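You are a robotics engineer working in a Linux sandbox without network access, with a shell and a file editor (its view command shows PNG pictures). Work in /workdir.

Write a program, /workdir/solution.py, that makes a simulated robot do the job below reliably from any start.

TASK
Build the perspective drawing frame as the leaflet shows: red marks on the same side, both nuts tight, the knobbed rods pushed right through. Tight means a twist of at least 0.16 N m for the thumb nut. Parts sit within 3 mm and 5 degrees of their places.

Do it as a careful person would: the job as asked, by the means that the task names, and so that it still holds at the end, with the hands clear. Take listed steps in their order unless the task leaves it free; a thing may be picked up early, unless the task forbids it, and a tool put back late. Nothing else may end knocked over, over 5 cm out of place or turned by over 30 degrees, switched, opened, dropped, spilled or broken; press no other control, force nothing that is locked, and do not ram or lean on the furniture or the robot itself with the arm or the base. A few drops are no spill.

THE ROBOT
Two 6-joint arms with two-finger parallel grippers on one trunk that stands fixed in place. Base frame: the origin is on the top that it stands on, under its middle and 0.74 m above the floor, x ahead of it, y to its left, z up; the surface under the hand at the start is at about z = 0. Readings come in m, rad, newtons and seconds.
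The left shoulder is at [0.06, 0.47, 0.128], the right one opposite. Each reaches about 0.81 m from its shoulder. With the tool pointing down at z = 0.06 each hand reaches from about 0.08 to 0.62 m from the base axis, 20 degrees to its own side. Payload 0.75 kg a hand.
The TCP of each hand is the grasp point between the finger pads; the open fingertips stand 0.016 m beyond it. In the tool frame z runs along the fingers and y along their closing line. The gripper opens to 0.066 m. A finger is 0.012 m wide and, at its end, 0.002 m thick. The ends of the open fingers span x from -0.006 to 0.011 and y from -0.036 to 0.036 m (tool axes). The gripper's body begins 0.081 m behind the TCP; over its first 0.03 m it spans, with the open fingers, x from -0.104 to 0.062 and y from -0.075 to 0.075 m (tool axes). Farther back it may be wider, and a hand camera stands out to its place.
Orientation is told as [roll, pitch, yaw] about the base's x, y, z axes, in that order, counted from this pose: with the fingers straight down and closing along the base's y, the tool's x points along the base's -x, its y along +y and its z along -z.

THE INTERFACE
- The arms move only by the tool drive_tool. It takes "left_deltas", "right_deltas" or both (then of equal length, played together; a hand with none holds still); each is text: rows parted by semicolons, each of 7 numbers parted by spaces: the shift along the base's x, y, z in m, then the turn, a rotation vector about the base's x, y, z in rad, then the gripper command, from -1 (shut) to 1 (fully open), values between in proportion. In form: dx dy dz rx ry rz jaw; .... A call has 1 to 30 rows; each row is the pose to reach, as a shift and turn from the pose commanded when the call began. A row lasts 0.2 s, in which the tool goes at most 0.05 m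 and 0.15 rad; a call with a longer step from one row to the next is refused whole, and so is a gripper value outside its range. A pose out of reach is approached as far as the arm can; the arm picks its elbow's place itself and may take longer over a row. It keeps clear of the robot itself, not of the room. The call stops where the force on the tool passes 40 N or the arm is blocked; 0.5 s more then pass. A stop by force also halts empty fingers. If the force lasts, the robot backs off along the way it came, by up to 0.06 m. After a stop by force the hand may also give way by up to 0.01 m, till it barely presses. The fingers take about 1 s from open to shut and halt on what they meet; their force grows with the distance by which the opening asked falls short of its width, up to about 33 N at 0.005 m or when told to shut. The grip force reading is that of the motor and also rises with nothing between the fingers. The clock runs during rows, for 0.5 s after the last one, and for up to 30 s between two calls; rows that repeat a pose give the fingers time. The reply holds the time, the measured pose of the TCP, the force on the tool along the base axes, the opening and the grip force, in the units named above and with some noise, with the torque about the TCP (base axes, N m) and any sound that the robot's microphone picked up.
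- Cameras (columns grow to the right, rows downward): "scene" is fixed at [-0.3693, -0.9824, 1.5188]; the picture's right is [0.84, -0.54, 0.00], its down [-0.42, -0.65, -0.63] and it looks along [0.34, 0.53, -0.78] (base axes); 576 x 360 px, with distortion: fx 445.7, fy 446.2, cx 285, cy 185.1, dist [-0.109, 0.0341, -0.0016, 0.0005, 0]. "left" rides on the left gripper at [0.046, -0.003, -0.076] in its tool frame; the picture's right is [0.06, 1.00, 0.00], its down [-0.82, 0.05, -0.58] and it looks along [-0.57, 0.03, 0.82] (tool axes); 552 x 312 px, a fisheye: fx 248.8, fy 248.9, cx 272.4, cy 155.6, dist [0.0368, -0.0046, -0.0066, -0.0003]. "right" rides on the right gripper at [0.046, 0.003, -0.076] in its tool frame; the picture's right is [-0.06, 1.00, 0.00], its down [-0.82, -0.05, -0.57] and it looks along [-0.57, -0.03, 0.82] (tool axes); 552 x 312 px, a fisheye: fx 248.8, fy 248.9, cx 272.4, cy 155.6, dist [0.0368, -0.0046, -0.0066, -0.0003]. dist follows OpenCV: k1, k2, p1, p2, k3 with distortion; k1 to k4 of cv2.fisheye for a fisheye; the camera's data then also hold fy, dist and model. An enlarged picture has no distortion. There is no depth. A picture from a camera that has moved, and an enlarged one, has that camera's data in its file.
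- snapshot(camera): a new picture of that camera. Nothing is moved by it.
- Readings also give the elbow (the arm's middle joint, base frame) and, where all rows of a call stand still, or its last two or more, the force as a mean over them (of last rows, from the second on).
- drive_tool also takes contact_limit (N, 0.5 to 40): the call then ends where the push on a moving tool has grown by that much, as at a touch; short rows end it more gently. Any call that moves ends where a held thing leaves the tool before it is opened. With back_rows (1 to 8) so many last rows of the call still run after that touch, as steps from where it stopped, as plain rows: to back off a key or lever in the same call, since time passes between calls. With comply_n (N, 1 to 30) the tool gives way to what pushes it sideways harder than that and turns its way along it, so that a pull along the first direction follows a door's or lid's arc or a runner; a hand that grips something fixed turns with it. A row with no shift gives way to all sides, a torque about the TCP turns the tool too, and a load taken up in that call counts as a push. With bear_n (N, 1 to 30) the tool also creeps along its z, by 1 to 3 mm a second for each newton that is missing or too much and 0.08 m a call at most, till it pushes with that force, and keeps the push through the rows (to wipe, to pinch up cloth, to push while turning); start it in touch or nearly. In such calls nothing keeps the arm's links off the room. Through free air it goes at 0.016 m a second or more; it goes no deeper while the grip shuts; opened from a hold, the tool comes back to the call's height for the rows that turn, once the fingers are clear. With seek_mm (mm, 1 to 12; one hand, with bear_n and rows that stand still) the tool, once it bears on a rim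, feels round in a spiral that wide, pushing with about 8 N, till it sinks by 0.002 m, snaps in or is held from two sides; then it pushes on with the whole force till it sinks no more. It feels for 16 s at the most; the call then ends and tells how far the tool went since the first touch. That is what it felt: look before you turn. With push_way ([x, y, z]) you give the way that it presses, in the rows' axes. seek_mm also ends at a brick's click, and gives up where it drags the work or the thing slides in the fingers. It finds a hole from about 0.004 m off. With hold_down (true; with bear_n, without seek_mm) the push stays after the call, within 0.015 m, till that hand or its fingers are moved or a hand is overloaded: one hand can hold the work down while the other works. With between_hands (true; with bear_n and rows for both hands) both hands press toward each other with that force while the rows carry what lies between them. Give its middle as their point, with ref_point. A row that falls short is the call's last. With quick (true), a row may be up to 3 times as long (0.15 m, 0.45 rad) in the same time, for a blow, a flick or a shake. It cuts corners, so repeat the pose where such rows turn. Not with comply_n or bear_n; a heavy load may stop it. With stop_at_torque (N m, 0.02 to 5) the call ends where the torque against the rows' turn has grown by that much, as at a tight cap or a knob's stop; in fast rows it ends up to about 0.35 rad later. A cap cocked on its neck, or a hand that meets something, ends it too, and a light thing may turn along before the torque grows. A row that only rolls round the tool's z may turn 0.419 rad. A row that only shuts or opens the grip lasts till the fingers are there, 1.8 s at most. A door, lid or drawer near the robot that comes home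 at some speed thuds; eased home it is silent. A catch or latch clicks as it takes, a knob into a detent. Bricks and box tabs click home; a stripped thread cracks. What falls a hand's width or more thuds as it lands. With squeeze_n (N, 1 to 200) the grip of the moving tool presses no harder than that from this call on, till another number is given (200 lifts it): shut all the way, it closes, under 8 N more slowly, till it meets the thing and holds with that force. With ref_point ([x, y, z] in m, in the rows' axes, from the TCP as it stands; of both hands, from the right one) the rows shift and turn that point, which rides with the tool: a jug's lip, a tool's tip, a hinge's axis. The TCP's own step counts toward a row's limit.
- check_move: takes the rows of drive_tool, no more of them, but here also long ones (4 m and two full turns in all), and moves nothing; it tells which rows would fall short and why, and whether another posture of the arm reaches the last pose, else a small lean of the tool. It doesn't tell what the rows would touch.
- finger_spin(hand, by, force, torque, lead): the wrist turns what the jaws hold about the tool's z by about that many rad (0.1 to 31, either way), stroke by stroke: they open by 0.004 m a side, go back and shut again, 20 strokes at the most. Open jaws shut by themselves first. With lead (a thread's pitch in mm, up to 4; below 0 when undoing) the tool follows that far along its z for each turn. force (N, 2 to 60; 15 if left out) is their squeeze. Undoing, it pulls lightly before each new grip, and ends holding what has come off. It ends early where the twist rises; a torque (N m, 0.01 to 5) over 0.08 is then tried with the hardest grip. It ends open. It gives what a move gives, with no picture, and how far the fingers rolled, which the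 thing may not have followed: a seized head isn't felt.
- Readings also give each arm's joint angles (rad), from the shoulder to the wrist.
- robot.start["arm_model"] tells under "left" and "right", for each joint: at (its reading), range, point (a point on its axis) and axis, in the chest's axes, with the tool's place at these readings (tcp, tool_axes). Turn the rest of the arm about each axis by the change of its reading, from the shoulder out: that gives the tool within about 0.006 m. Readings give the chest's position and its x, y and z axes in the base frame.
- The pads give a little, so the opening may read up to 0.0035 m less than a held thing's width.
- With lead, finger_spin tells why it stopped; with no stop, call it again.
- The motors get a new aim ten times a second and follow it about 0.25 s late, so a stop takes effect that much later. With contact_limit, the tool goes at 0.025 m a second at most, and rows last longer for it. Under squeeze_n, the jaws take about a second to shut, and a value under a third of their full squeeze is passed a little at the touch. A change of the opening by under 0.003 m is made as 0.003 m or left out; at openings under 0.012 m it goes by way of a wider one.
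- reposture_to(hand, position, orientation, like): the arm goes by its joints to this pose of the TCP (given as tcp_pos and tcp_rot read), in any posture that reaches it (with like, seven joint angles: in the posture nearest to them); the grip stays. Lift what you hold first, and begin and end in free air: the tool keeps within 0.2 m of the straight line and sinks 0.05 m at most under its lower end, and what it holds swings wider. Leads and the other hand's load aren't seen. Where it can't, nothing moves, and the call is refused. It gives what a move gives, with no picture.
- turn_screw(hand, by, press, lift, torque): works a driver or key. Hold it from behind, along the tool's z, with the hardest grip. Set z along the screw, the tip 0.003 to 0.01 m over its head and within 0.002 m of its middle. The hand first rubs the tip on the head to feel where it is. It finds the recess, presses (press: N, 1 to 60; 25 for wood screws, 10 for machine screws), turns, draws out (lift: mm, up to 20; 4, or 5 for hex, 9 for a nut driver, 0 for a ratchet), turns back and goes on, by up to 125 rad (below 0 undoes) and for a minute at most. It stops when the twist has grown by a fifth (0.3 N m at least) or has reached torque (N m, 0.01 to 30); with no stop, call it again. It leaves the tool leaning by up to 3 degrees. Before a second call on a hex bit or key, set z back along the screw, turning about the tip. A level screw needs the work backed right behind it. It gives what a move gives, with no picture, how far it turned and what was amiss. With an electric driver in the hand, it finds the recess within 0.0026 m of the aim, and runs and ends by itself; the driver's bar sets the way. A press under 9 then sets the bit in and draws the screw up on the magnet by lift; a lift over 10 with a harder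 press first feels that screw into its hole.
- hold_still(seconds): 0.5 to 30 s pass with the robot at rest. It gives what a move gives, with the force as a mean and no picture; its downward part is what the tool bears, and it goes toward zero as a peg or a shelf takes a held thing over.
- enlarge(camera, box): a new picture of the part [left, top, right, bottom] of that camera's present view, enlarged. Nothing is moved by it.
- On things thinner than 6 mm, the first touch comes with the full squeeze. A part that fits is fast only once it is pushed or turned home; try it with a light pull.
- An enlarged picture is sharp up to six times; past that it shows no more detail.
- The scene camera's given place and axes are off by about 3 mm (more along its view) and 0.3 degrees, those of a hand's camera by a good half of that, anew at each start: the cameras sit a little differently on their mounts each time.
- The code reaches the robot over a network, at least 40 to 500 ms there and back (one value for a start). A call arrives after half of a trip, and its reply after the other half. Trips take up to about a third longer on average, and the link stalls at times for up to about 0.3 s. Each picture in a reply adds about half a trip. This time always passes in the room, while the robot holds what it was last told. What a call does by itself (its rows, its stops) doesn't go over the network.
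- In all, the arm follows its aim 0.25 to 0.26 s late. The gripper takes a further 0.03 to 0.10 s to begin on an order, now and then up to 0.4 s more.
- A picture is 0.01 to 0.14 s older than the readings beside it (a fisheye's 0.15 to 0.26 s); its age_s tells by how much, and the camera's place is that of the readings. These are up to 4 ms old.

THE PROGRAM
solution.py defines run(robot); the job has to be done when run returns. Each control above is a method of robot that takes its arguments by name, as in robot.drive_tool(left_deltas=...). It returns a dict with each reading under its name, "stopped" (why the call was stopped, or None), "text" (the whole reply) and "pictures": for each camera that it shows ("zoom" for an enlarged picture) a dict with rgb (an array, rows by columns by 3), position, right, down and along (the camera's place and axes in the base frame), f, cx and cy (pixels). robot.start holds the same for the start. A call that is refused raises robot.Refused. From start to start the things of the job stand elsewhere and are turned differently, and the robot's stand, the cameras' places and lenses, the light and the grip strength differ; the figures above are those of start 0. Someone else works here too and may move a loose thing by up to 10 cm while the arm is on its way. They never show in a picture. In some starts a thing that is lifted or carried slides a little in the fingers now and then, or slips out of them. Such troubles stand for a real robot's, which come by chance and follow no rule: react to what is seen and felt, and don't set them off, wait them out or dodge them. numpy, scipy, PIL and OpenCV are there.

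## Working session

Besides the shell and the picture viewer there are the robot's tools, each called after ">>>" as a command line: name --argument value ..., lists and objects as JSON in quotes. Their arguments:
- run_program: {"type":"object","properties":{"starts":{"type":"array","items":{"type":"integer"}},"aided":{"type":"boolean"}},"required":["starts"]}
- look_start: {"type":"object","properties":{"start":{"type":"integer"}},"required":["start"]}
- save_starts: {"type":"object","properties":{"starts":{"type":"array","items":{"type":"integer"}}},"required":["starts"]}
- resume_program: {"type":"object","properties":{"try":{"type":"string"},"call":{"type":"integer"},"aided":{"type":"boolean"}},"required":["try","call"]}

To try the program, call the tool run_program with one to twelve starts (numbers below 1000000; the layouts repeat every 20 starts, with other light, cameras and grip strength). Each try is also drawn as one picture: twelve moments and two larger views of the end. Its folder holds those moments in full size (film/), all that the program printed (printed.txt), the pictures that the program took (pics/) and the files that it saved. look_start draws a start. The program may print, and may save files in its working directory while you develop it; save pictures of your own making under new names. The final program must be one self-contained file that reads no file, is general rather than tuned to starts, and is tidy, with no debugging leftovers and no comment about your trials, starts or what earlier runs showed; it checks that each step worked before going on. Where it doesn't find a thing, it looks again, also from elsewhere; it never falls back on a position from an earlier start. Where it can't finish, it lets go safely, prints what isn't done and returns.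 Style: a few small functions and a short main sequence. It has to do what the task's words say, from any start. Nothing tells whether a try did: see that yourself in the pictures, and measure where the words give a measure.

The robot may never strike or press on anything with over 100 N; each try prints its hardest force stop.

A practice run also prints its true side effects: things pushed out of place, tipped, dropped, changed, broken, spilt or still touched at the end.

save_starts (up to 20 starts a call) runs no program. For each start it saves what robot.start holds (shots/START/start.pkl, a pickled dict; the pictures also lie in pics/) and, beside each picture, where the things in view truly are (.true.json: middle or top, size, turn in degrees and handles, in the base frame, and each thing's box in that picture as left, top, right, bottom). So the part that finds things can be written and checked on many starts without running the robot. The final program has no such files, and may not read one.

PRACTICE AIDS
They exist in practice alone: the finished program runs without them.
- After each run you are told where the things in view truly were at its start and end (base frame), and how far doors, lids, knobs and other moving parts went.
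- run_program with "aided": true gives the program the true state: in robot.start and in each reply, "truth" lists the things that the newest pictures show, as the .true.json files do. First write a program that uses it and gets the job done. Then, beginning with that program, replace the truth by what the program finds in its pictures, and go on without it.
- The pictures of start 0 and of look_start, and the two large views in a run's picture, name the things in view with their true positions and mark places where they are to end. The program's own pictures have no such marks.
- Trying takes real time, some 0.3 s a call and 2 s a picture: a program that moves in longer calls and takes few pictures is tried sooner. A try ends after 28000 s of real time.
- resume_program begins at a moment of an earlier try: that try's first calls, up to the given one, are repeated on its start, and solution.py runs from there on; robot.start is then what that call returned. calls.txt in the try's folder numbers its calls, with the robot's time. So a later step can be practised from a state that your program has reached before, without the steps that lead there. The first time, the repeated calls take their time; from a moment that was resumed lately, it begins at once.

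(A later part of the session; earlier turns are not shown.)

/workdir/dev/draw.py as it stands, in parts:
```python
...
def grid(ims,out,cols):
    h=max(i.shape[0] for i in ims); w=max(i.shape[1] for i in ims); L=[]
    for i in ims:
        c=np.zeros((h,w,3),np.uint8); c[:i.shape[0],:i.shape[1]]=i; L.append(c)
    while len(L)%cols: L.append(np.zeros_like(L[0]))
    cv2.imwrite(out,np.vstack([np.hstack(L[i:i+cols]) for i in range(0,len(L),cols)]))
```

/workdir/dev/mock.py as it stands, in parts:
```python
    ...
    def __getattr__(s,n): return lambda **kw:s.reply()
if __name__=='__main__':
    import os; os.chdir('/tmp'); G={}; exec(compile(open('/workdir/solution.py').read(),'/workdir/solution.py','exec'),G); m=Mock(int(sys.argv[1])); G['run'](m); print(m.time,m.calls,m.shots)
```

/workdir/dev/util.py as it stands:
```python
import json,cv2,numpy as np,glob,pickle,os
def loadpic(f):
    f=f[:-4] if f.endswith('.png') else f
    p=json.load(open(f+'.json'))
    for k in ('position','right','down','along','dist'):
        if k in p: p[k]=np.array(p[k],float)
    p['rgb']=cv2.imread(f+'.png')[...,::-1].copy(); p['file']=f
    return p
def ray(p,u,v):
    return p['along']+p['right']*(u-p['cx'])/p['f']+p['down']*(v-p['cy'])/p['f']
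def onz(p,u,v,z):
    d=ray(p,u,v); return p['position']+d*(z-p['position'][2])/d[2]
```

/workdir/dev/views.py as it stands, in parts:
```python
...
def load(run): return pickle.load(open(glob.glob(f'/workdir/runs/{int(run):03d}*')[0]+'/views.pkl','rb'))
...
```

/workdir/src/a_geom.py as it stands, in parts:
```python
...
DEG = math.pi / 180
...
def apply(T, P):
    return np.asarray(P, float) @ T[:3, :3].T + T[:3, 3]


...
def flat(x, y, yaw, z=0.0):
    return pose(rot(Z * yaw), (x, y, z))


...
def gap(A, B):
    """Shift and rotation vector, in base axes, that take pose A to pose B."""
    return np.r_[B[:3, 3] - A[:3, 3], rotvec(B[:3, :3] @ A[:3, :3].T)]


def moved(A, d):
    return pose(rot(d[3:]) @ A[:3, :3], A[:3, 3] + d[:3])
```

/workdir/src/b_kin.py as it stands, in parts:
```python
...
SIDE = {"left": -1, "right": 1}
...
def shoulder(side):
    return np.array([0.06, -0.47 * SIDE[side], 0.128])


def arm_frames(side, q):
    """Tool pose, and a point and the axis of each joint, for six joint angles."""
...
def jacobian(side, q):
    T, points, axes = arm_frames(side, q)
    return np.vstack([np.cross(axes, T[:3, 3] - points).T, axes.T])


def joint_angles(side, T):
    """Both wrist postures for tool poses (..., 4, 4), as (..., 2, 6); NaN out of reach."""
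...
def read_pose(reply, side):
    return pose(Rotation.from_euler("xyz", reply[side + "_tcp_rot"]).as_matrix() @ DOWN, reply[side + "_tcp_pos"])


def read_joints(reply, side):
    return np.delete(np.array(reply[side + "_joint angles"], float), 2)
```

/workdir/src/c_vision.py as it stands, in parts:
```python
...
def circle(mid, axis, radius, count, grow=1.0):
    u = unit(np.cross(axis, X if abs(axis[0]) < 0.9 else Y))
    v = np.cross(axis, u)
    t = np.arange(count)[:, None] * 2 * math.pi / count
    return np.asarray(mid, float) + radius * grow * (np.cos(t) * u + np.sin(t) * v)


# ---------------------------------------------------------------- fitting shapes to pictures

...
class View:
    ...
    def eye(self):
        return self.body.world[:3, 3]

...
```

>>> run_program --starts '[1]' --aided true

```text
start 1: the program ran to its end; ended at 167 s after 99 calls; force stops 1, the hardest at 45 N; side effects: none; picture: runs/009_start1/film.png
truly, at the start (base frame, m): weighted base board middle [0.309, 0.025, 0.019], turned -92.0 degrees; drilled upright middle [0.291, 0.362, 0.09], turned -106.0 degrees; drilled upright middle [0.273, 0.299, 0.09], turned -106.0 degrees; plain grid rod middle [0.222, 0.384, 0.085], turned -106.0 degrees; plain grid rod middle [0.21, 0.341, 0.085], turned -106.0 degrees; plain grid rod middle [0.198, 0.297, 0.085], turned -106.0 degrees; sight post middle [0.371, 0.189, 0.031], turned 121.0 degrees; peep sight middle [0.187, 0.25, 0.043], turned -106.0 degrees; knobbed grid rod middle [0.221, -0.251, 0.02], turned 164.0 degrees; knobbed grid rod middle [0.269, -0.264, 0.02], turned 164.0 degrees; head rail middle [0.132, -0.128, 0.008], turned -95.0 degrees; thumb nut middle [0.346, -0.181,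 0.009], turned 34.0 degrees; thumb nut middle [0.368, -0.232, 0.009], turned -156.0 degrees; notched rest middle [0.246, -0.254, 0.012], turned -106.0 degrees; drilled stand middle [0.238, 0.304, 0.015], turned -106.0 degrees; leaflet middle [0.583, 0.017, 0.133], turned -90.0 degrees
truly, at the end (base frame, m): weighted base board middle [0.31, 0.028, 0.019], turned -93.0 degrees; drilled upright middle [0.291, 0.362, 0.09], turned -106.0 degrees; drilled upright middle [0.379, 0.116, 0.097], turned -92.0 degrees; plain grid rod middle [0.222, 0.384, 0.085], turned -106.0 degrees; plain grid rod middle [0.21, 0.341, 0.085], turned -106.0 degrees; plain grid rod middle [0.198, 0.297, 0.085], turned -106.0 degrees; sight post middle [0.371, 0.189, 0.031], turned 121.0 degrees; peep sight middle [0.187, 0.25, 0.043], turned -106.0 degrees; knobbed grid rod middle [0.221, -0.251, 0.02], turned 164.0 degrees; knobbed grid rod middle [0.269, -0.264, 0.02], turned 164.0 degrees; head rail middle [0.129, -0.129, 0.008], turned -95.0 degrees; thumb nut middle [0.344, -0.181, 0.009], turned 23.0 degrees; thumb nut middle [0.368, -0.235, 0.009], turned -158.0 degrees; notched rest middle [0.246, -0.254, 0.012], turned -106.0 degrees; drilled stand middle [0.238, 0.304, 0.015], turned -106.0 degrees; leaflet middle [0.583, 0.017, 0.133], turned -90.0 degrees
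board', np.float64(0.92))] innov [-0.5 -1.3  0.2 -0.1 -0.  -0.2] f 500.5 [271.2 517.3]
False
left look [('upright', np.float64(0.99)), ('board', np.float64(1.0))] innov [-0.3  0.1  0.2  0.1 -0.  -0. ] f 786.3 [267.6 629.1]
[-0.2 -1.  -0.9 -0.3 -2.8 -7. ]
False
left look [('upright', np.float64(1.0)), ('board', np.float64(1.0))] innov [ 0.2  0.1  0.2  0.  -0.   0.1] f 786.3 [267.6 622.7]
[-0.3 -1.4 -0.8 -3.5  0.2 -4.5]
False
0.022 [ 0.8 -0.7 24.3  0.3 -2.9 -5.7] [ 0.  -0.1  1.5]
0.018 [ 0.2 -0.5 18.3 -0.7 -0.9 -4.3] [ 1.6 -0.4  1.3]
0.012 [ 0.1 -0.4 12.5 -0.7 -0.9 -2. ] [ 0.6 -0.8  1.5]
0.006 [ 0.5 -0.7  7.6 -2.9 -1.8 -0.7] [ 0.7 -0.3  1.8]
0 [ 0.4 -0.4  1.7 -3.  -3.7 -1.4] [-0.3 -0.3  0.9]
-0.005 [ 0.5 -0.2 -1.6 -5.2 -5.5 -2. ] [ 0.7 -0.5 10.5]
right look [('board', np.float64(0.91))] innov [  4.3 -11.    1.2  -1.5   2.5   0.4] f 394.4 [270.5 471.9]
right look [('rail', np.float64(0.66))] innov [-0.4 -1.1 -2.  -0.2  0.   0. ] f 392.6 [276.8 453.6]
right look [('rail', np.float64(0.59))] innov [ 0.1  0.1  0.1 -0.1  0.  -0. ] f 394.3 [280.7 429.7]
at miss [-0.6 -0.5 -1.5 -0.1  0.3 -0.3] F [-0.3 -0.1  2. ] tq [-0.05, 0.0, -0.03] open 0.0581 None
grip miss [-1.1 -1.1 -1.8 -0.2  0.5 -0.1] F [0.1 1.4 8. ] tq [-0.16, 0.19, 0.03] open 0.0338 None
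right look [('rail', np.float64(0.62))] innov [0. 0. 0. 0. 0. 0.] f 350.0 [263.4 150.4]
[[  999.8    17.7    -0.4   -66.1]
 [   17.7  -999.8     0.5    -0.8]
 [   -0.4    -0.5 -1000.     20.7]
 [    0.      0.      0.   1000. ]]
right look [('rail', np.float64(0.55))] innov [0. 0. 0. 0. 0. 0.] f 350.0 [263.4 156.1]
[[  999.8    20.5    -6.9   -64.1]
 [   20.5  -999.8     6.     -0.6]
 [   -6.7    -6.1 -1000.     19.2]
 [    0.      0.      0.   1000. ]]
right look [('nut', np.float64(1.0))] innov [ 0.7  0.8  3.   0.3 -0.3 -0. ] f 394.3 [280.7 453.1]
right look [('nut', np.float64(0.96))] innov [-0.   0.2  0.7  0.1 -0.1  0. ] f 392.6 [279.4 432.6]
at miss [-0.8  0.2  0.   0.2 -0.1 -0.1] F [1.3 0.5 1.3] tq [-0.05, 0.03, -0.05] open 0.0478 None
grip miss [-1.1  0.3 -0.5  0.2  0.  -0.1] F [-0.6  0.2  4.7] tq [0.0, 0.0, -0.03] open 0.0213 None
right look [('nut', np.float64(0.57))] innov [0. 0. 0. 0. 0. 0.] f 837.4 [287.1 428.5]
[[-693.7 -719.7  -27.7   -1.1]
 [-719.7  694.2  -13.     0.7]
 [  28.6   10.9 -999.5   21.4]
 [   0.     0.     0.  1000. ]]
[ 1.5  4.1 -0.9] stopped in row 7 (right hand): the force on the tool passed its limit at 45 N (the readings are from after the stop); the commanded pose is now the measured one
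```

```bash
cd /workdir && python3 dev/views.py 9 0.4 6; tail -8 runs/009_start1/calls.txt | cut -c1-250
```

```text
22
92 149.9 s drive_tool
93 151.3 s drive_tool
94 153.8 s drive_tool
95 158.2 s drive_tool
96 160.5 s drive_tool
97 162.7 s drive_tool
98 164.6 s drive_tool
99 167.2 s drive_tool
```

View /workdir/v/a.png

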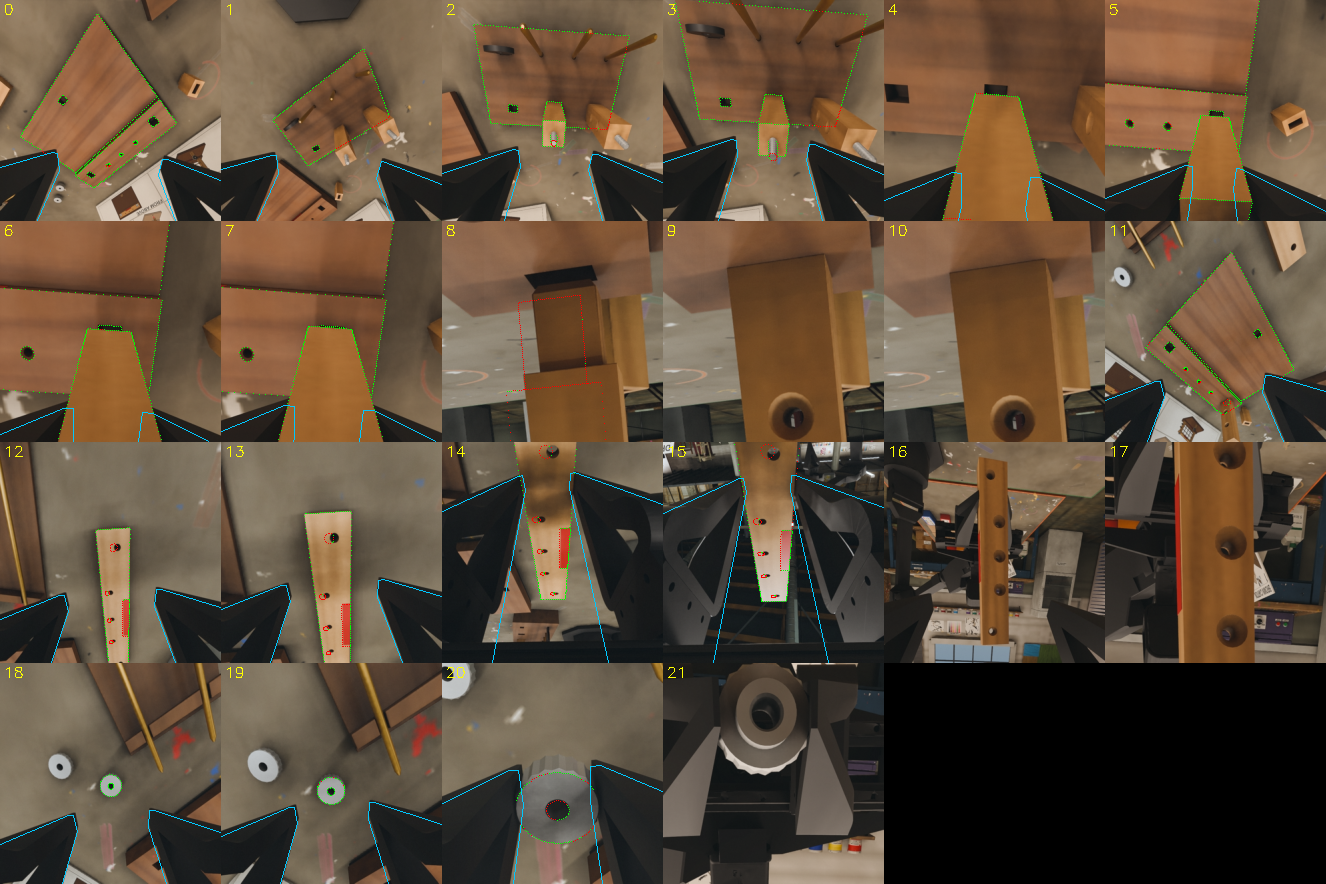

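```bash
cd /workdir && python3 -c "
import pickle
L=pickle.load(open('runs/009_start1/log.pkl','rb'))
for n,kw,d in L[-5:]:
    print(n,str(kw)[:700]); print(d['text'][:900]); print()
"; python3 dev/views.py 9 0.8 3 8 16 17 21 10 13
```

```text
drive_tool {'left_deltas': '-0.00031 0.02422 0.00252 0.06842 0.03564 0.04519 1.00000; -0.00570 0.04308 -0.00082 0.14381 0.08044 0.06924 1.00000; -0.00852 0.06210 -0.00404 0.21882 0.12262 0.10572 1.00000; -0.01131 0.08105 -0.00746 0.29488 0.16497 0.14214 1.00000; -0.01321 0.09900 -0.00556 0.36167 0.20082 0.17924 1.00000; -0.01574 0.11795 -0.00934 0.43915 0.24329 0.21663 1.00000; -0.01814 0.13695 -0.01320 0.51698 0.28568 0.25456 1.00000; -0.02042 0.15598 -0.01711 0.59503 0.32798 0.29299 1.00000; -0.02259 0.17506 -0.02104 0.67319 0.37018 0.33189 1.00000; -0.02467 0.19418 -0.02500 0.75139 0.41230 0.37121 1.00000; -0.02665 0.21335 -0.02897 0.82958 0.45437 0.41094 1.00000; -0.02856 0.23256 -0.03296 0.90775 0
time: 158.2
left_tcp_pos: [0.2457, 0.2975, 0.2859]
left_tcp_rot: [-0.04, -0.038, -0.721]
left_force: [-0.3, 1.1, 1.4]
left_torque: [-0.08, -0.04, -0.05]
left_opening: 0.0656
left_grasp_force: 0.2
left_joint angles: [0.716, -0.356, 0.0, 1.742, 0.04, 1.719, 0.0]
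left_elbow: [0.0227, 0.5019, 0.4298]
right_tcp_pos: [0.3475, -0.168, 0.1681]
right_tcp_rot: [-0.033, -0.04, 0.796]
right_force: [-0.1, 0.4, -2.6]
right_torque: [0.01, -0.02, 0.05]
right_opening: 0.0602
right_grasp_force: 0.2
right_joint angles: [0.826, 0.18, 0.0, 1.541, -0.035, 1.382, 0.035]
right_elbow: [0.136, -0.3869, 0.4121]
left joints allow a turn about the tool's z of: [2.967, -2.967]
chest position: [0.0, 0.0, 0.128]
chest axes: [[1.0, 0.0, 0.0], [0.0, 1.0, 0.0], [0.0, 0.0, 1.0]]

drive_tool {'right_deltas': '-0.01922 0.00842 -0.00908 0.00096 -0.00065 0.00137 -1.00000; -0.03864 0.01775 -0.01640 0.00528 0.00064 0.00420 -1.00000; -0.05811 0.02709 -0.02373 0.00963 0.00224 0.00694 -1.00000; -0.07762 0.03644 -0.03105 0.01394 0.00414 0.00961 -1.00000; -0.09714 0.04587 -0.04953 -0.00670 0.01921 0.01200 -1.00000; -0.11093 0.05228 -0.05464 -0.00427 0.01998 0.01373 -1.00000; -0.11685 0.05502 -0.05684 -0.00323 0.02034 0.01446 -1.00000; -0.11685 0.05502 -0.05684 -0.00323 0.02034 0.01446 -1.00000'}
time: 160.5
left_tcp_pos: [0.2457, 0.2977, 0.2856]
left_tcp_rot: [-0.04, -0.037, -0.721]
left_force: [-0.9, -0.2, 1.7]
left_torque: [-0.05, -0.02, -0.06]
left_opening: 0.0656
left_grasp_force: 0.0
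left_joint angles: [0.716, -0.356, 0.0, 1.742, 0.04, 1.719, 0.0]
left_elbow: [0.0227, 0.5019, 0.4298]
right_tcp_pos: [0.2319, -0.1115, 0.1242]
right_tcp_rot: [-0.021, -0.059, 0.812]
right_force: [0.5, 0.4, 2.2]
right_torque: [-0.04, 0.08, 0.01]
right_opening: 0.0
right_grasp_force: 21.6
right_joint angles: [1.143, 0.147, 0.0, 1.738, -0.042, 1.21, 0.346]
right_elbow: [0.1019, -0.377, 0.4161]
right joints allow a turn about the tool's z of: [2.618, -3.316]
chest position: [0.0, 0.0, 0.128]
chest axes: [[1.0, 0.0, 0.0], [0.0, 1.0, 0.0], [0.0, 0.0, 1.0]]

drive_tool {'right_deltas': '0.00156 -0.00085 -0.02008 0.00200 0.00037 -0.00179 -1.00000; 0.00087 -0.00161 -0.04024 0.00052 0.00402 0.00005 -1.00000; 0.00016 -0.00235 -0.06039 -0.00090 0.00780 0.00178 -1.00000; -0.00056 -0.00308 -0.08054 -0.00266 0.01160 0.01063 -1.00000; -0.00108 -0.00358 -0.09463 -0.00357 0.01439 0.01169 -1.00000; -0.00131 -0.00379 -0.10068 -0.00395 0.01559 0.01212 -1.00000; -0.00131 -0.00379 -0.10068 -0.00395 0.01559 0.01212 -1.00000'}
time: 162.7
left_tcp_pos: [0.2458, 0.2975, 0.2853]
left_tcp_rot: [-0.04, -0.035, -0.721]
left_force: [0.0, 0.6, 1.6]
left_torque: [-0.05, 0.0, -0.04]
left_opening: 0.0656
left_grasp_force: 0.0
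left_joint angles: [0.716, -0.356, 0.0, 1.744, 0.04, 1.719, 0.0]
left_elbow: [0.0227, 0.5019, 0.4298]
right_tcp_pos: [0.228, -0.1151, 0.0242]
right_tcp_rot: [-0.012, -0.045, 0.826]
right_force: [0.1, 1.1, 2.2]
right_torque: [-0.08, 0.0, -0.01]
right_opening: 0.0
right_grasp_force: 22.2
right_joint angles: [1.141, 0.286, 0.0, 1.909, -0.033, 0.909, 0.335]
right_elbow: [0.1191, -0.3411, 0.3991]
right joints allow a turn about the tool's z of: [2.618, -3.316]
chest position: [0.0, 0.0, 0.128]
chest axes: [[1.0, 0.0, 0.0], [0.0, 1.0, 0.0], [0.0, 0.0, 1.0]]

drive_tool {'right_deltas': '-0.00379 0.01147 0.00047 0.00286 -0.00125 0.00236 -1.00000; -0.00592 0.02089 0.00013 0.00296 -0.00136 0.00118 -1.00000; -0.00804 0.03031 -0.00022 0.00303 -0.00148 -0.00003 -1.00000; -0.00911 0.03935 -0.00053 0.00107 -0.00690 0.00247 -1.00000; -0.01121 0.04877 -0.00089 0.00115 -0.00712 0.00112 -1.00000; -0.01331 0.05817 -0.00125 0.00120 -0.00736 -0.00027 -1.00000; -0.01540 0.06757 -0.00162 0.00124 -0.00761 -0.00171 -1.00000; -0.01749 0.07696 -0.00200 0.00126 -0.00788 -0.00319 -1.00000; -0.01957 0.08634 -0.00238 0.00126 -0.00816 -0.00471 -1.00000; -0.02165 0.09572 -0.00277 0.00124 -0.00844 -0.00629 -1.00000; -0.02373 0.10510 -0.00316 0.00121 -0.00874 -0.00791 -1.00000; -0.025
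time: 164.6
left_tcp_pos: [0.246, 0.2975, 0.2851]
left_tcp_rot: [-0.04, -0.037, -0.719]
left_force: [0.4, 0.0, 0.0]
left_torque: [0.0, 0.08, -0.02]
left_opening: 0.0656
left_grasp_force: 0.1
left_joint angles: [0.716, -0.356, 0.0, 1.744, 0.04, 1.719, 0.0]
left_elbow: [0.0227, 0.5019, 0.4298]
right_tcp_pos: [0.2254, -0.0956, 0.0187]
right_tcp_rot: [-0.051, 0.014, 0.808]
right_force: [1.5, 4.1, -0.9]
right_torque: [-0.02, -0.04, 0.02]
right_opening: 0.0
right_grasp_force: 0.1
right_joint angles: [1.175, 0.379, 0.0, 1.782, -0.049, 1.014, 0.393]
right_elbow: [0.1239, -0.3171, 0.3849]
right joints allow a turn about the tool's z of: [2.618, -3.316]
chest position: [0.0, 0.0001, 0.128]
chest axes: [[1.0, 0.0001, 0.0], [-0.0001, 1.0, 0.0], [0.0, 0.0, 1.0]]
stops so far: 1, the hardest at 45 N
stopped in row 7 (right hand): the force on the tool passed its limit at 45 N (the readings are from af

drive_tool {'right_deltas': '0.00216 -0.00129 0.02863 0.01489 -0.00805 -0.00200 -1.00000; 0.00247 -0.00450 0.05012 0.01417 -0.00960 -0.00479 -1.00000; 0.00227 -0.00752 0.07158 0.01450 -0.00862 -0.00884 -1.00000; 0.00252 -0.01072 0.09306 0.01392 -0.00986 -0.01178 -1.00000; 0.00273 -0.01391 0.11453 0.01340 -0.01094 -0.01485 -1.00000; 0.00290 -0.01709 0.13600 0.01295 -0.01185 -0.01804 -1.00000; 0.00300 -0.01931 0.15103 0.01269 -0.01239 -0.02033 -1.00000; 0.00303 -0.02026 0.15746 0.01258 -0.01259 -0.02133 -1.00000; 0.00303 -0.02026 0.15746 0.01258 -0.01259 -0.02133 -1.00000'}
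time: 167.2
left_tcp_pos: [0.246, 0.2975, 0.285]
left_tcp_rot: [-0.04, -0.037, -0.719]
left_force: [0.7, 0.0, 1.4]
left_torque: [0.02, 0.03, 0.03]
left_opening: 0.0656
left_grasp_force: 0.0
left_joint angles: [0.716, -0.356, 0.0, 1.744, 0.04, 1.717, 0.0]
left_elbow: [0.0227, 0.5019, 0.4298]
right_tcp_pos: [0.224, -0.1131, 0.1695]
right_tcp_rot: [-0.056, 0.017, 0.79]
right_force: [-0.1, -0.3, -2.9]
right_torque: [0.1, -0.02, -0.03]
right_opening: 0.0
right_grasp_force: 0.0
right_joint angles: [1.162, 0.15, 0.0, 1.578, -0.045, 1.452, 0.377]
right_elbow: [0.1012, -0.375, 0.416]
right joints allow a turn about the tool's z of: [2.618, -3.316]
chest position: [0.0, 0.0, 0.128]
chest axes: [[1.0, 0.0, 0.0], [0.0, 1.0, 0.0], [0.0, 0.0, 1.0]]
stops so far: 1, the hardest at 45 N

22
```

View /workdir/v/a.png

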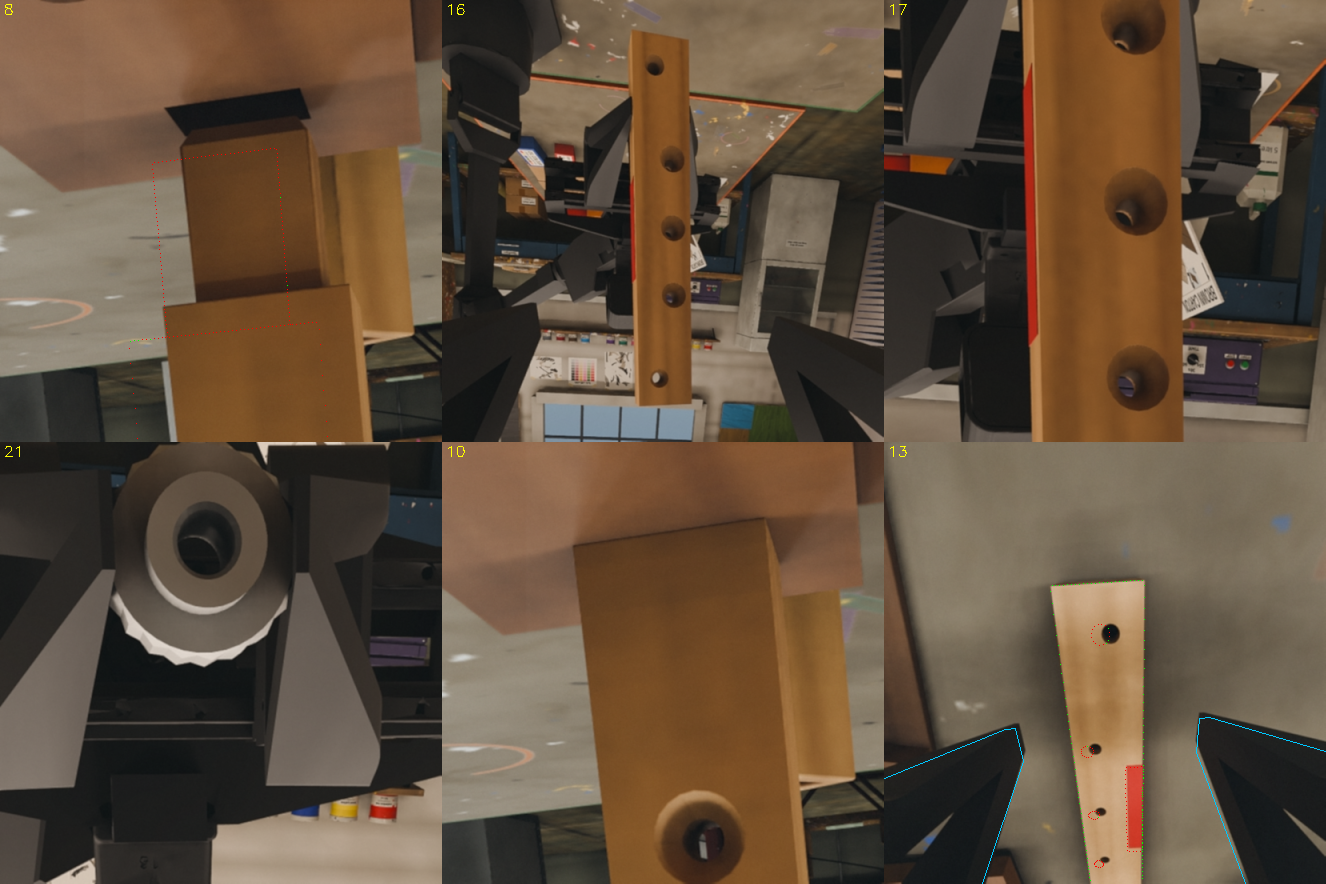

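```bash
cd /workdir && cat > dev/lay.py <<'EOF'
from base import *
import json
def things(s): return json.load(open(f'/workdir/shots/{s}/pics/000_scene.true.json'))['things']
K=330
def px(P): P=np.asarray(P); return np.stack([165-P[...,1]*K,250-P[...,0]*K],-1).round().astype(np.int32)
def rect(im,T,lo,hi,col,th=1): cv2.polylines(im,[px(apply(T,[(lo[0],lo[1],0),(hi[0],lo[1],0),(hi[0],hi[1],0),(lo[0],hi[1],0)]))],True,col,th,cv2.LINE_AA)
def sheet(s):
    im=np.full((270,330,3),255,np.uint8); cv2.putText(im,str(s),(4,16),0,0.6,(0,0,0),2); cv2.rectangle(im,(0,0),(329,269),(0,0,0),1)
    for k in SIDE: cv2.circle(im,tuple(px(shoulder(k))),int(0.52*K),(220,220,220),1); cv2.circle(im,tuple(px(shoulder(k))),int(0.09*K),(100,100,100),1)
    cv2.circle(im,tuple(px([0,0,0])),int(0.05*K),(0,0,0),1)
    for t in things(s):
        T=flat(*t['centre'][:2],t['yaw']*DEG); h=np.array(t['size'])/2; n=t['name']
        if 'knobbed' in n: rect(im,T,(-.005,-.115),(.005,.115),(0,160,200)); continue
        rect(im,T,-h,h,(0,0,200) if 'board' in n else (200,0,0) if 'post' in n else (0,130,0) if 'nut' in n else (60,60,60))
        if 'board' in n:
            rect(im,T,(-.12,.04),(.12,.1),(0,0,200)); rect(im,T,(.1,.063),(.335,.067),(200,0,200))
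    return im
if __name__=='__main__': grid([sheet(s) for s in range(20)],'/workdir/v/a.png',5)
EOF
python3 dev/lay.py
```

```text
(no output)
```

View /workdir/v/a.png

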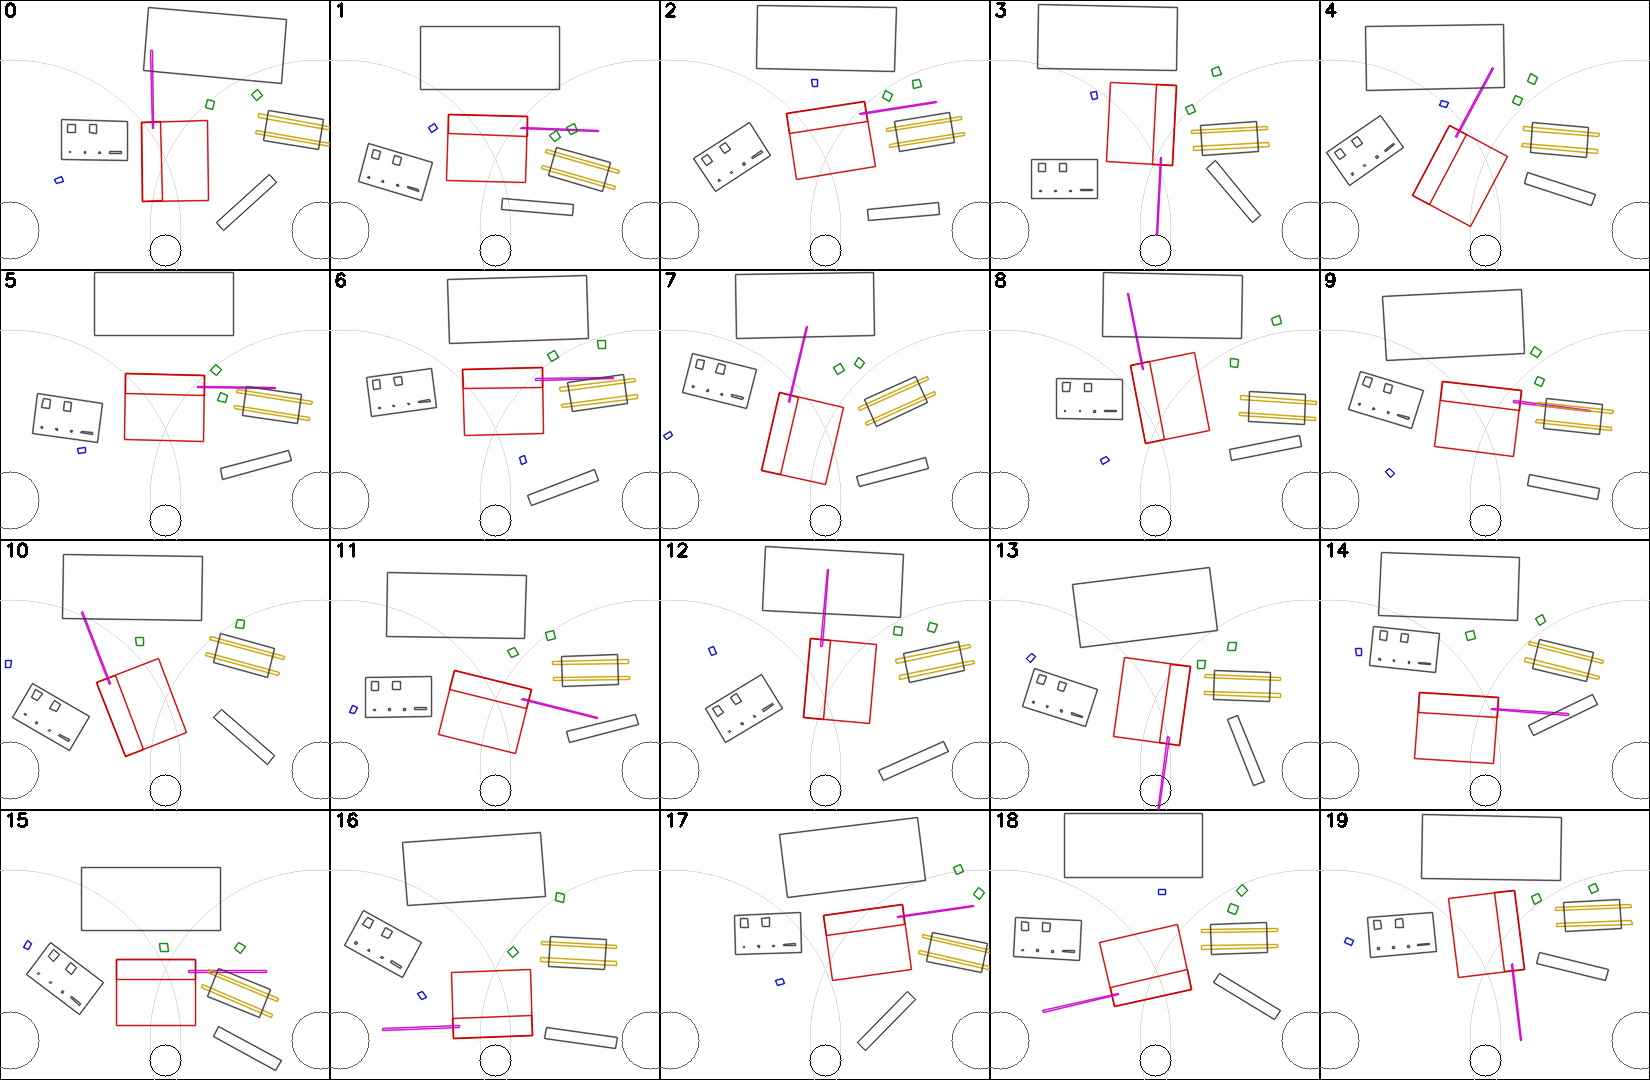

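```bash
cd /workdir && cat > dev/k1.py <<'EOF'
from base import *
import pickle
def replay(run):
    L=pickle.load(open(glob.glob(f'/workdir/runs/{run:03d}*')[0]+'/log.pkl','rb')); st=L[0][2]
    aim={k:read_pose(st,k) for k in SIDE}; out=[]
    for i,(n,kw,d) in enumerate(L[1:]):
        if 'left_tcp_pos' not in d: continue
        for k in SIDE:
            mv=k+'_deltas' in kw
            if mv:
                r=np.array([float(x) for x in kw[k+'_deltas'].split(';')[-1].split()]); aim[k]=moved(aim[k],r[:6])
            T=read_pose(d,k); q0=read_joints(d,k)
            if d.get('stopped') and mv or n not in('drive_tool','enlarge','hold_still','snapshot','check_move'): aim[k]=T; continue
            near=lambda T:(lambda b:b[np.argmin(np.abs(b-q0).sum(1))])(joint_angles(k,T))
            q=near(T); qc=near(aim[k])
            tau=jacobian(k,q).T@np.r_[d[k+'_force'],d[k+'_torque']]
            out.append((i+1,n,k,mv,q,qc,tau,d['time']))
    return out
if __name__=='__main__':
    A=[]
    for run in (5,6,7,8,9):
        try: A+=[o for o in replay(run) if o[3] and not np.isnan(o[5]).any()]
        except Exception as e: print(run,e)
    E=np.array([o[4]-o[5] for o in A]); T=np.array([o[6] for o in A])
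    ims=[]
    for j in range(6):
        ok=np.abs(E[:,j])<0.2; c=np.polyfit(E[ok,j],T[ok,j],1); print(j,c,np.std(T[ok,j]-np.polyval(c,E[ok,j])),np.percentile(E[ok,j]*1e3,[1,10,50,90,99]))
    for o in replay(9):
        if o[2]=='left' and 16<o[0]<52: print(o[0],o[1][:5],round(o[7],1),'q',(o[4]-[1.0,0.4,1.0,0,1.5,0])*1e3,'lead',(o[5]-o[4])*1e3)
EOF
python3 dev/k1.py | sed 's/  */ /g'
```

```text
0 [69.28 0.32] 0.4676828790345114 [-90.26 -18.1 -5.5 2.71 5.51]
1 [86.38 -0.47] 1.6437436152331775 [-43.49 -18.35 -2.9 19.2 23.02]
2 [90.35 -0.29] 1.4465918767660153 [-28.43 -16.22 0.59 12.03 19.23]
3 [ 6.05 -0.15] 0.33690417114824994 [-15.11 -3.6 14.12 22.33 34.19]
4 [26.66 -0.23] 0.8509661722792224 [-10.76 -4.09 4.86 19.38 32.96]
5 [18.61 0.19] 0.2976518784716125 [-40.19 -23.98 -4.99 5.01 74.27]
17 drive 28.5 q [-160.42 31.2 2.67 29.1 199.42 805.62] lead [ 3.02 7.85 -19.42 2.42 11.34 5.98]
18 drive 29.9 q [-160.01 22.13 110.99 33.01 98.44 811.33] lead [ -6.87 -18.24 -0.81 6.32 2.92 0.41]
20 drive 32.0 q [-164.01 4.1 204.34 32.28 12.91 798.62] lead [ -5.31 -17.57 -2.19 5.2 2.87 -9.5 ]
21 drive 33.2 q [-164.6 3.12 203.56 34.59 17.04 790.07] lead [ -4.71 -16.3 -16.98 2.89 8.32 -9.79]
22 drive 34.4 q [-164.85 4.25 200.54 33.27 10.64 784.69] lead [ -4.46 6.72 -15.2 4.21 7.12 -4.84]
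23 drive 35.5 q [-165.23 4.77 201.25 33.94 19.95 786.54] lead [-4.09 6.35 -0.63 3.54 5.87 6. ]
24 drive 36.7 q [-164.44 6.19 205.96 31.67 14.19 797.21] lead [-4.87 4.55 -4.23 5.82 5.64 -2.12]
25 drive 37.8 q [-165.22 4.66 198.81 36.01 21.68 789.57] lead [ -4.1 -13.92 -13.33 1.47 1.84 -9.49]
26 drive 39.0 q [-164.85 4.05 205.49 34.56 9.92 790.61] lead [ -4.47 -13.55 -6.38 2.91 7.52 -10.56]
28 drive 40.8 q [-164.71 7.79 226.82 33.96 -4.53 790.18] lead [-5.57 5.96 -7.26 4.89 2.01 0.39]
29 drive 41.9 q [-165.61 6.94 219.96 36.02 -6.03 790.22] lead [ -4.68 -13.43 -14.08 2.83 1.91 2.13]
30 drive 43.0 q [-166.58 6.66 219.42 33.13 -10.89 791.25] lead [ -3.71 -12.93 -4.58 5.71 6.78 1.09]
31 drive 44.2 q [-167.32 5.91 224.61 38.16 -7.55 790.33] lead [ -2.98 -11.68 -7.98 0.68 8.18 2.02]
32 drive 45.4 q [-166.85 7.41 221.31 27.5 -2.22 793.48] lead [ -3.45 6.36 -14.38 2.59 3.81 -1.14]
33 drive 46.6 q [-166.51 7.23 220.46 32.37 -9.05 794.42] lead [-3.8 6.28 -7.01 7.58 4.13 -2.64]
34 drive 47.8 q [-166.65 7.56 225.39 38.14 -12.83 790.82] lead [ -3.65 5.89 -10.35 6.37 12.19 -7.37]
36 drive 49.5 q [-167.19 7.61 225.29 39.62 -8.45 788.33] lead [ -3.3 5.34 -10.03 -0.5 7.09 1.42]
37 drive 50.6 q [-167.17 7.5 225.73 37.47 -8.14 790.47] lead [ -3.33 5.7 -18.58 0.49 6.77 1.05]
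38 drive 51.8 q [-166.46 8.65 221.23 36.7 -5.6 793.33] lead [ -4.04 4.91 -15.61 7.12 4.23 -1.8 ]
39 drive 53.0 q [-167.33 8.12 220.89 42.38 -4.73 792.21] lead [ -3.16 -13.87 -5.74 2.61 -0.39 -9.58]
40 drive 54.1 q [-167.92 6.81 223.28 38.24 -12.59 785.57] lead [ -2.57 -12.83 -6.49 -0.29 6.72 -3.04]
41 drive 55.3 q [-167.18 7.05 226.74 36.12 -8.55 786.51] lead [-3.31 7.41 -9.93 2.05 8.7 3.25]
42 drive 59.6 q [-167.47 9.24 224.92 36.1 -6.15 788.28] lead [-3.02 5.22 -8.11 2.07 6.31 1.48]
44 drive 61.4 q [-167.74 10.24 226.07 36.09 -13.95 787.78] lead [-2.75 6.13 0.74 5.04 -1.46 3.73]
45 drive 62.7 q [-168.28 10.85 245.21 38.27 -33.03 788.39] lead [-2.2 5.51 -5.42 3.63 4.19 3.12]
46 drive 64.1 q [-168.4 12.54 261.95 38.29 -51.56 790.56] lead [-2.08 6.54 -5.63 3.6 3.93 0.92]
47 drive 65.4 q [-169. 13.97 276.16 39.05 -69.37 791.22] lead [-1.49 7.76 -3.94 2.85 3.18 0.23]
48 drive 66.8 q [-168.51 14.45 295.22 37.71 -90.31 791.08] lead [-1.87 11.48 -7.67 3.6 5.76 0.35]
49 drive 68.2 q [-168.91 12.84 308.94 37.79 -105.22 790.13] lead [-1.57 19.61 -9.35 4.12 6.32 1.28]
51 drive 70.5 q [-169.21 11.76 310.64 36.36 -107.25 789.98] lead [ -1.27 20.69 -11.06 5.55 8.34 1.43]
```

```bash
cd /workdir && cat > dev/k2.py <<'EOF'
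from k1 import *
import pickle
R=[];C=[]
for run in (7,8,9):
    L=pickle.load(open(glob.glob(f'/workdir/runs/{run:03d}*')[0]+'/log.pkl','rb'))
    for n,kw,d in L:
        if 'left_tcp_pos' not in d: continue
        for k in SIDE:
            R.append(np.r_[SIDE[k],gap(arm_frames(k,read_joints(d,k))[0],read_pose(d,k))*1e3])
R=np.array(R)
for s in (-1,1): print(R[R[:,0]==s].mean(0),R[R[:,0]==s].std(0))
L=pickle.load(open(glob.glob(f'/workdir/runs/009*')[0]+'/log.pkl','rb'))
print(repr(L[20][2]['left_joint angles']),repr(L[20][2]['left_tcp_pos']),repr(L[20][2]['left_tcp_rot']), L[20][2].keys())
print([d.keys() for n,kw,d in L if n=='enlarge'][0], [d['pictures'] for n,kw,d in L if n=='enlarge'][0])
def fuse(d,k):
    q=read_joints(d,k); W=np.r_[[1/0.12]*3,[1/1.3]*3]; J=jacobian(k,q)*W[:,None]
    return q+np.linalg.solve(J.T@J+np.eye(6)/0.5**2,J.T@(W*gap(arm_frames(k,q)[0],read_pose(d,k))))
np.set_printoptions(precision=1)
last=None
for o in replay(9):
    if o[2]=='left' and 16<o[0]<52:
        q=fuse(L[o[0]][2],'left')
        if last is not None: print(o[0],round(o[7],1),'dq',(q-last)*1e3,'lead',(o[5]-q)*1e3)
        last=q
EOF
python3 dev/k2.py | sed 's/  */ /g'
```

```text
[-1. -0.26 0.29 -0.08 -0.38 -0.3 0.5 ] [0. 0.23 0.21 0.34 0.96 1.11 1.01]
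[ 1. -0.23 -0.23 0.12 0.82 -0.27 -0.78] [0. 0.26 0.25 0.34 0.9 0.93 0.95]
[0.836, 0.407, 0.0, 1.201, 0.033, 1.515, 0.798] [0.375, 0.1118, 0.1694] [-0.037, 0.009, -0.036] dict_keys(['stopped', 'text', 'time', 'left_tcp_pos', 'left_tcp_rot', 'left_force', 'left_torque', 'left_opening', 'left_grasp_force', 'left_joint angles', 'left_elbow', 'right_tcp_pos', 'right_tcp_rot', 'right_force', 'right_torque', 'right_opening', 'right_grasp_force', 'right_joint angles', 'right_elbow', "left joints allow a turn about the tool's z of", 'chest position', 'chest axes', 'truth', 'pictures'])
dict_keys(['stopped', 'text', '1.59 times; it has an f, cx and cy of its own', 'truth', 'pictures']) {'zoom': {'position': array([0.23, 0.15, 0.33]), 'right': array([ 0.75, 0.66, -0.01]), 'down': array([ 0.47, -0.51, 0.72]), 'along': array([ 0.47, -0.54, -0.69]), 'f': 394.4, 'cx': 275.5, 'cy': 468.0, 'age_s': 0.25}}
18 29.9 dq [ 0.5 -9.1 108.4 3.3 -101.5 5.1] lead [ -6.8 -19.8 1.7 6.3 0.9 1.6]
20 32.0 dq [ -4.2 -17.6 92.8 -0.2 -84.9 -12.1] lead [ -5.1 -19.6 0.9 4.6 0.3 -8.9]
21 33.2 dq [-0.4 -0.9 -1.4 1.9 4.9 -8.9] lead [ -4.7 -18.5 -13.3 2.7 5. -8.9]
22 34.4 dq [ 0. -0.3 -0.5 -1.9 -9. -4.1] lead [ -4.8 6. -14.1 4.6 6.4 -5.2]
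23 35.5 dq [-0.2 0.6 1.1 0.1 9. 0.3] lead [-4.6 5.6 0.1 4.5 5.5 7.3]
24 36.7 dq [ 0. 0.8 5.6 -0.4 -6.8 10.8] lead [-4.6 4.4 -4.4 4.9 6.3 -1. ]
25 37.8 dq [ -0.5 0.1 -10. 2.8 10.7 -7. ] lead [ -4.1 -15.7 -10.6 2. -0.7 -9. ]
26 39.0 dq [ -0.1 -0.6 7. -0.2 -12.6 0.1] lead [ -4. -15.3 -4. 2.2 5.8 -9.1]
28 40.8 dq [ -0. 2.6 22.6 -0.1 -15.3 -0.1] lead [-4.9 5.4 -6.1 3.7 1.2 1.5]
29 41.9 dq [-0.6 -0.4 -7.5 1.8 -0.4 0. ] lead [ -4.3 -14.5 -12.2 1.9 -0.1 3.3]
30 43.0 dq [-1.2 0.2 -1.3 -2.2 -4.5 0.1] lead [ -3. -14.5 -1.9 4.1 4.5 3.2]
31 44.2 dq [ 0.1 -0.8 5.5 3.2 3. 1.7] lead [ -3.1 -13.2 -5.6 0.9 6.2 1.4]
32 45.4 dq [ 0.1 1.2 -3.2 -10. 5.1 1.2] lead [ -3.2 5.2 -12.2 2.1 2.1 0.2]
33 46.6 dq [ 0.2 0.3 -0.9 5.1 -6.9 0.1] lead [-3.4 4.6 -4.7 6.9 2.5 -0.5]
34 47.8 dq [-0.3 0.3 4.9 6.6 -3.3 -1.4] lead [-3.1 4.3 -8. 4.9 10.1 -7.4]
36 49.5 dq [ 0. -0.2 0.3 0.2 3.4 -2. ] lead [-3.3 3.9 -8.1 -0.7 5.9 0.8]
37 50.6 dq [-0. 0. 0.3 -2. 0.2 2. ] lead [ -3.3 4.2 -16.4 0.1 5.7 0.6]
38 51.8 dq [ 0.2 0.6 -3.8 0.1 3. 0.3] lead [ -3.5 4. -14.2 5.9 2.7 0.3]
39 53.0 dq [-0.7 -0. -1.1 5.7 0.8 -0.1] lead [ -2.8 -15.3 -3.5 1.4 -1.8 -8.5]
40 54.1 dq [ 0.1 0.1 0. -5.7 -5.2 -6. ] lead [ -2.9 -15.6 -1.9 0.1 2.6 -2.6]
41 55.3 dq [ 0.2 -0.3 4.6 -1. 2.9 0. ] lead [-3.1 5.2 -6.5 1.4 5.7 4.6]
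42 59.6 dq [-0.2 0.7 0.3 -0.1 0.1 2. ] lead [-2.9 4.5 -6.9 1.4 5.6 2.6]
44 61.4 dq [-0.2 1.7 0.1 -0.1 -6.8 -0. ] lead [-2.7 4.6 3.1 4.5 -3.1 4.4]
45 62.7 dq [ -0.7 1.6 17.6 1.7 -17.2 0.1] lead [-2. 3. -1.6 3.6 0.7 4.3]
46 64.1 dq [ -0. -0.2 20.1 -0.1 -21.5 3.8] lead [-2. 6. -5.1 3.7 3.4 0.6]
47 65.4 dq [ -0.3 1.8 13.2 0. -17.4 0.1] lead [-1.7 6.8 -2.5 3.6 2.3 0.4]
48 66.8 dq [ 0. -0.2 20.2 -0.2 -21.5 -0.1] lead [-1.7 11.2 -7.3 3.3 5.4 0.5]
49 68.2 dq [ -0.2 -0.3 11.7 -0.1 -13.4 -0.1] lead [-1.5 18. -7. 4. 4.5 0.5]
51 70.5 dq [-0.3 -0.6 0.8 -1.2 -0.5 -0. ] lead [-1.2 18.7 -7.8 5.2 4.9 0.6]
```

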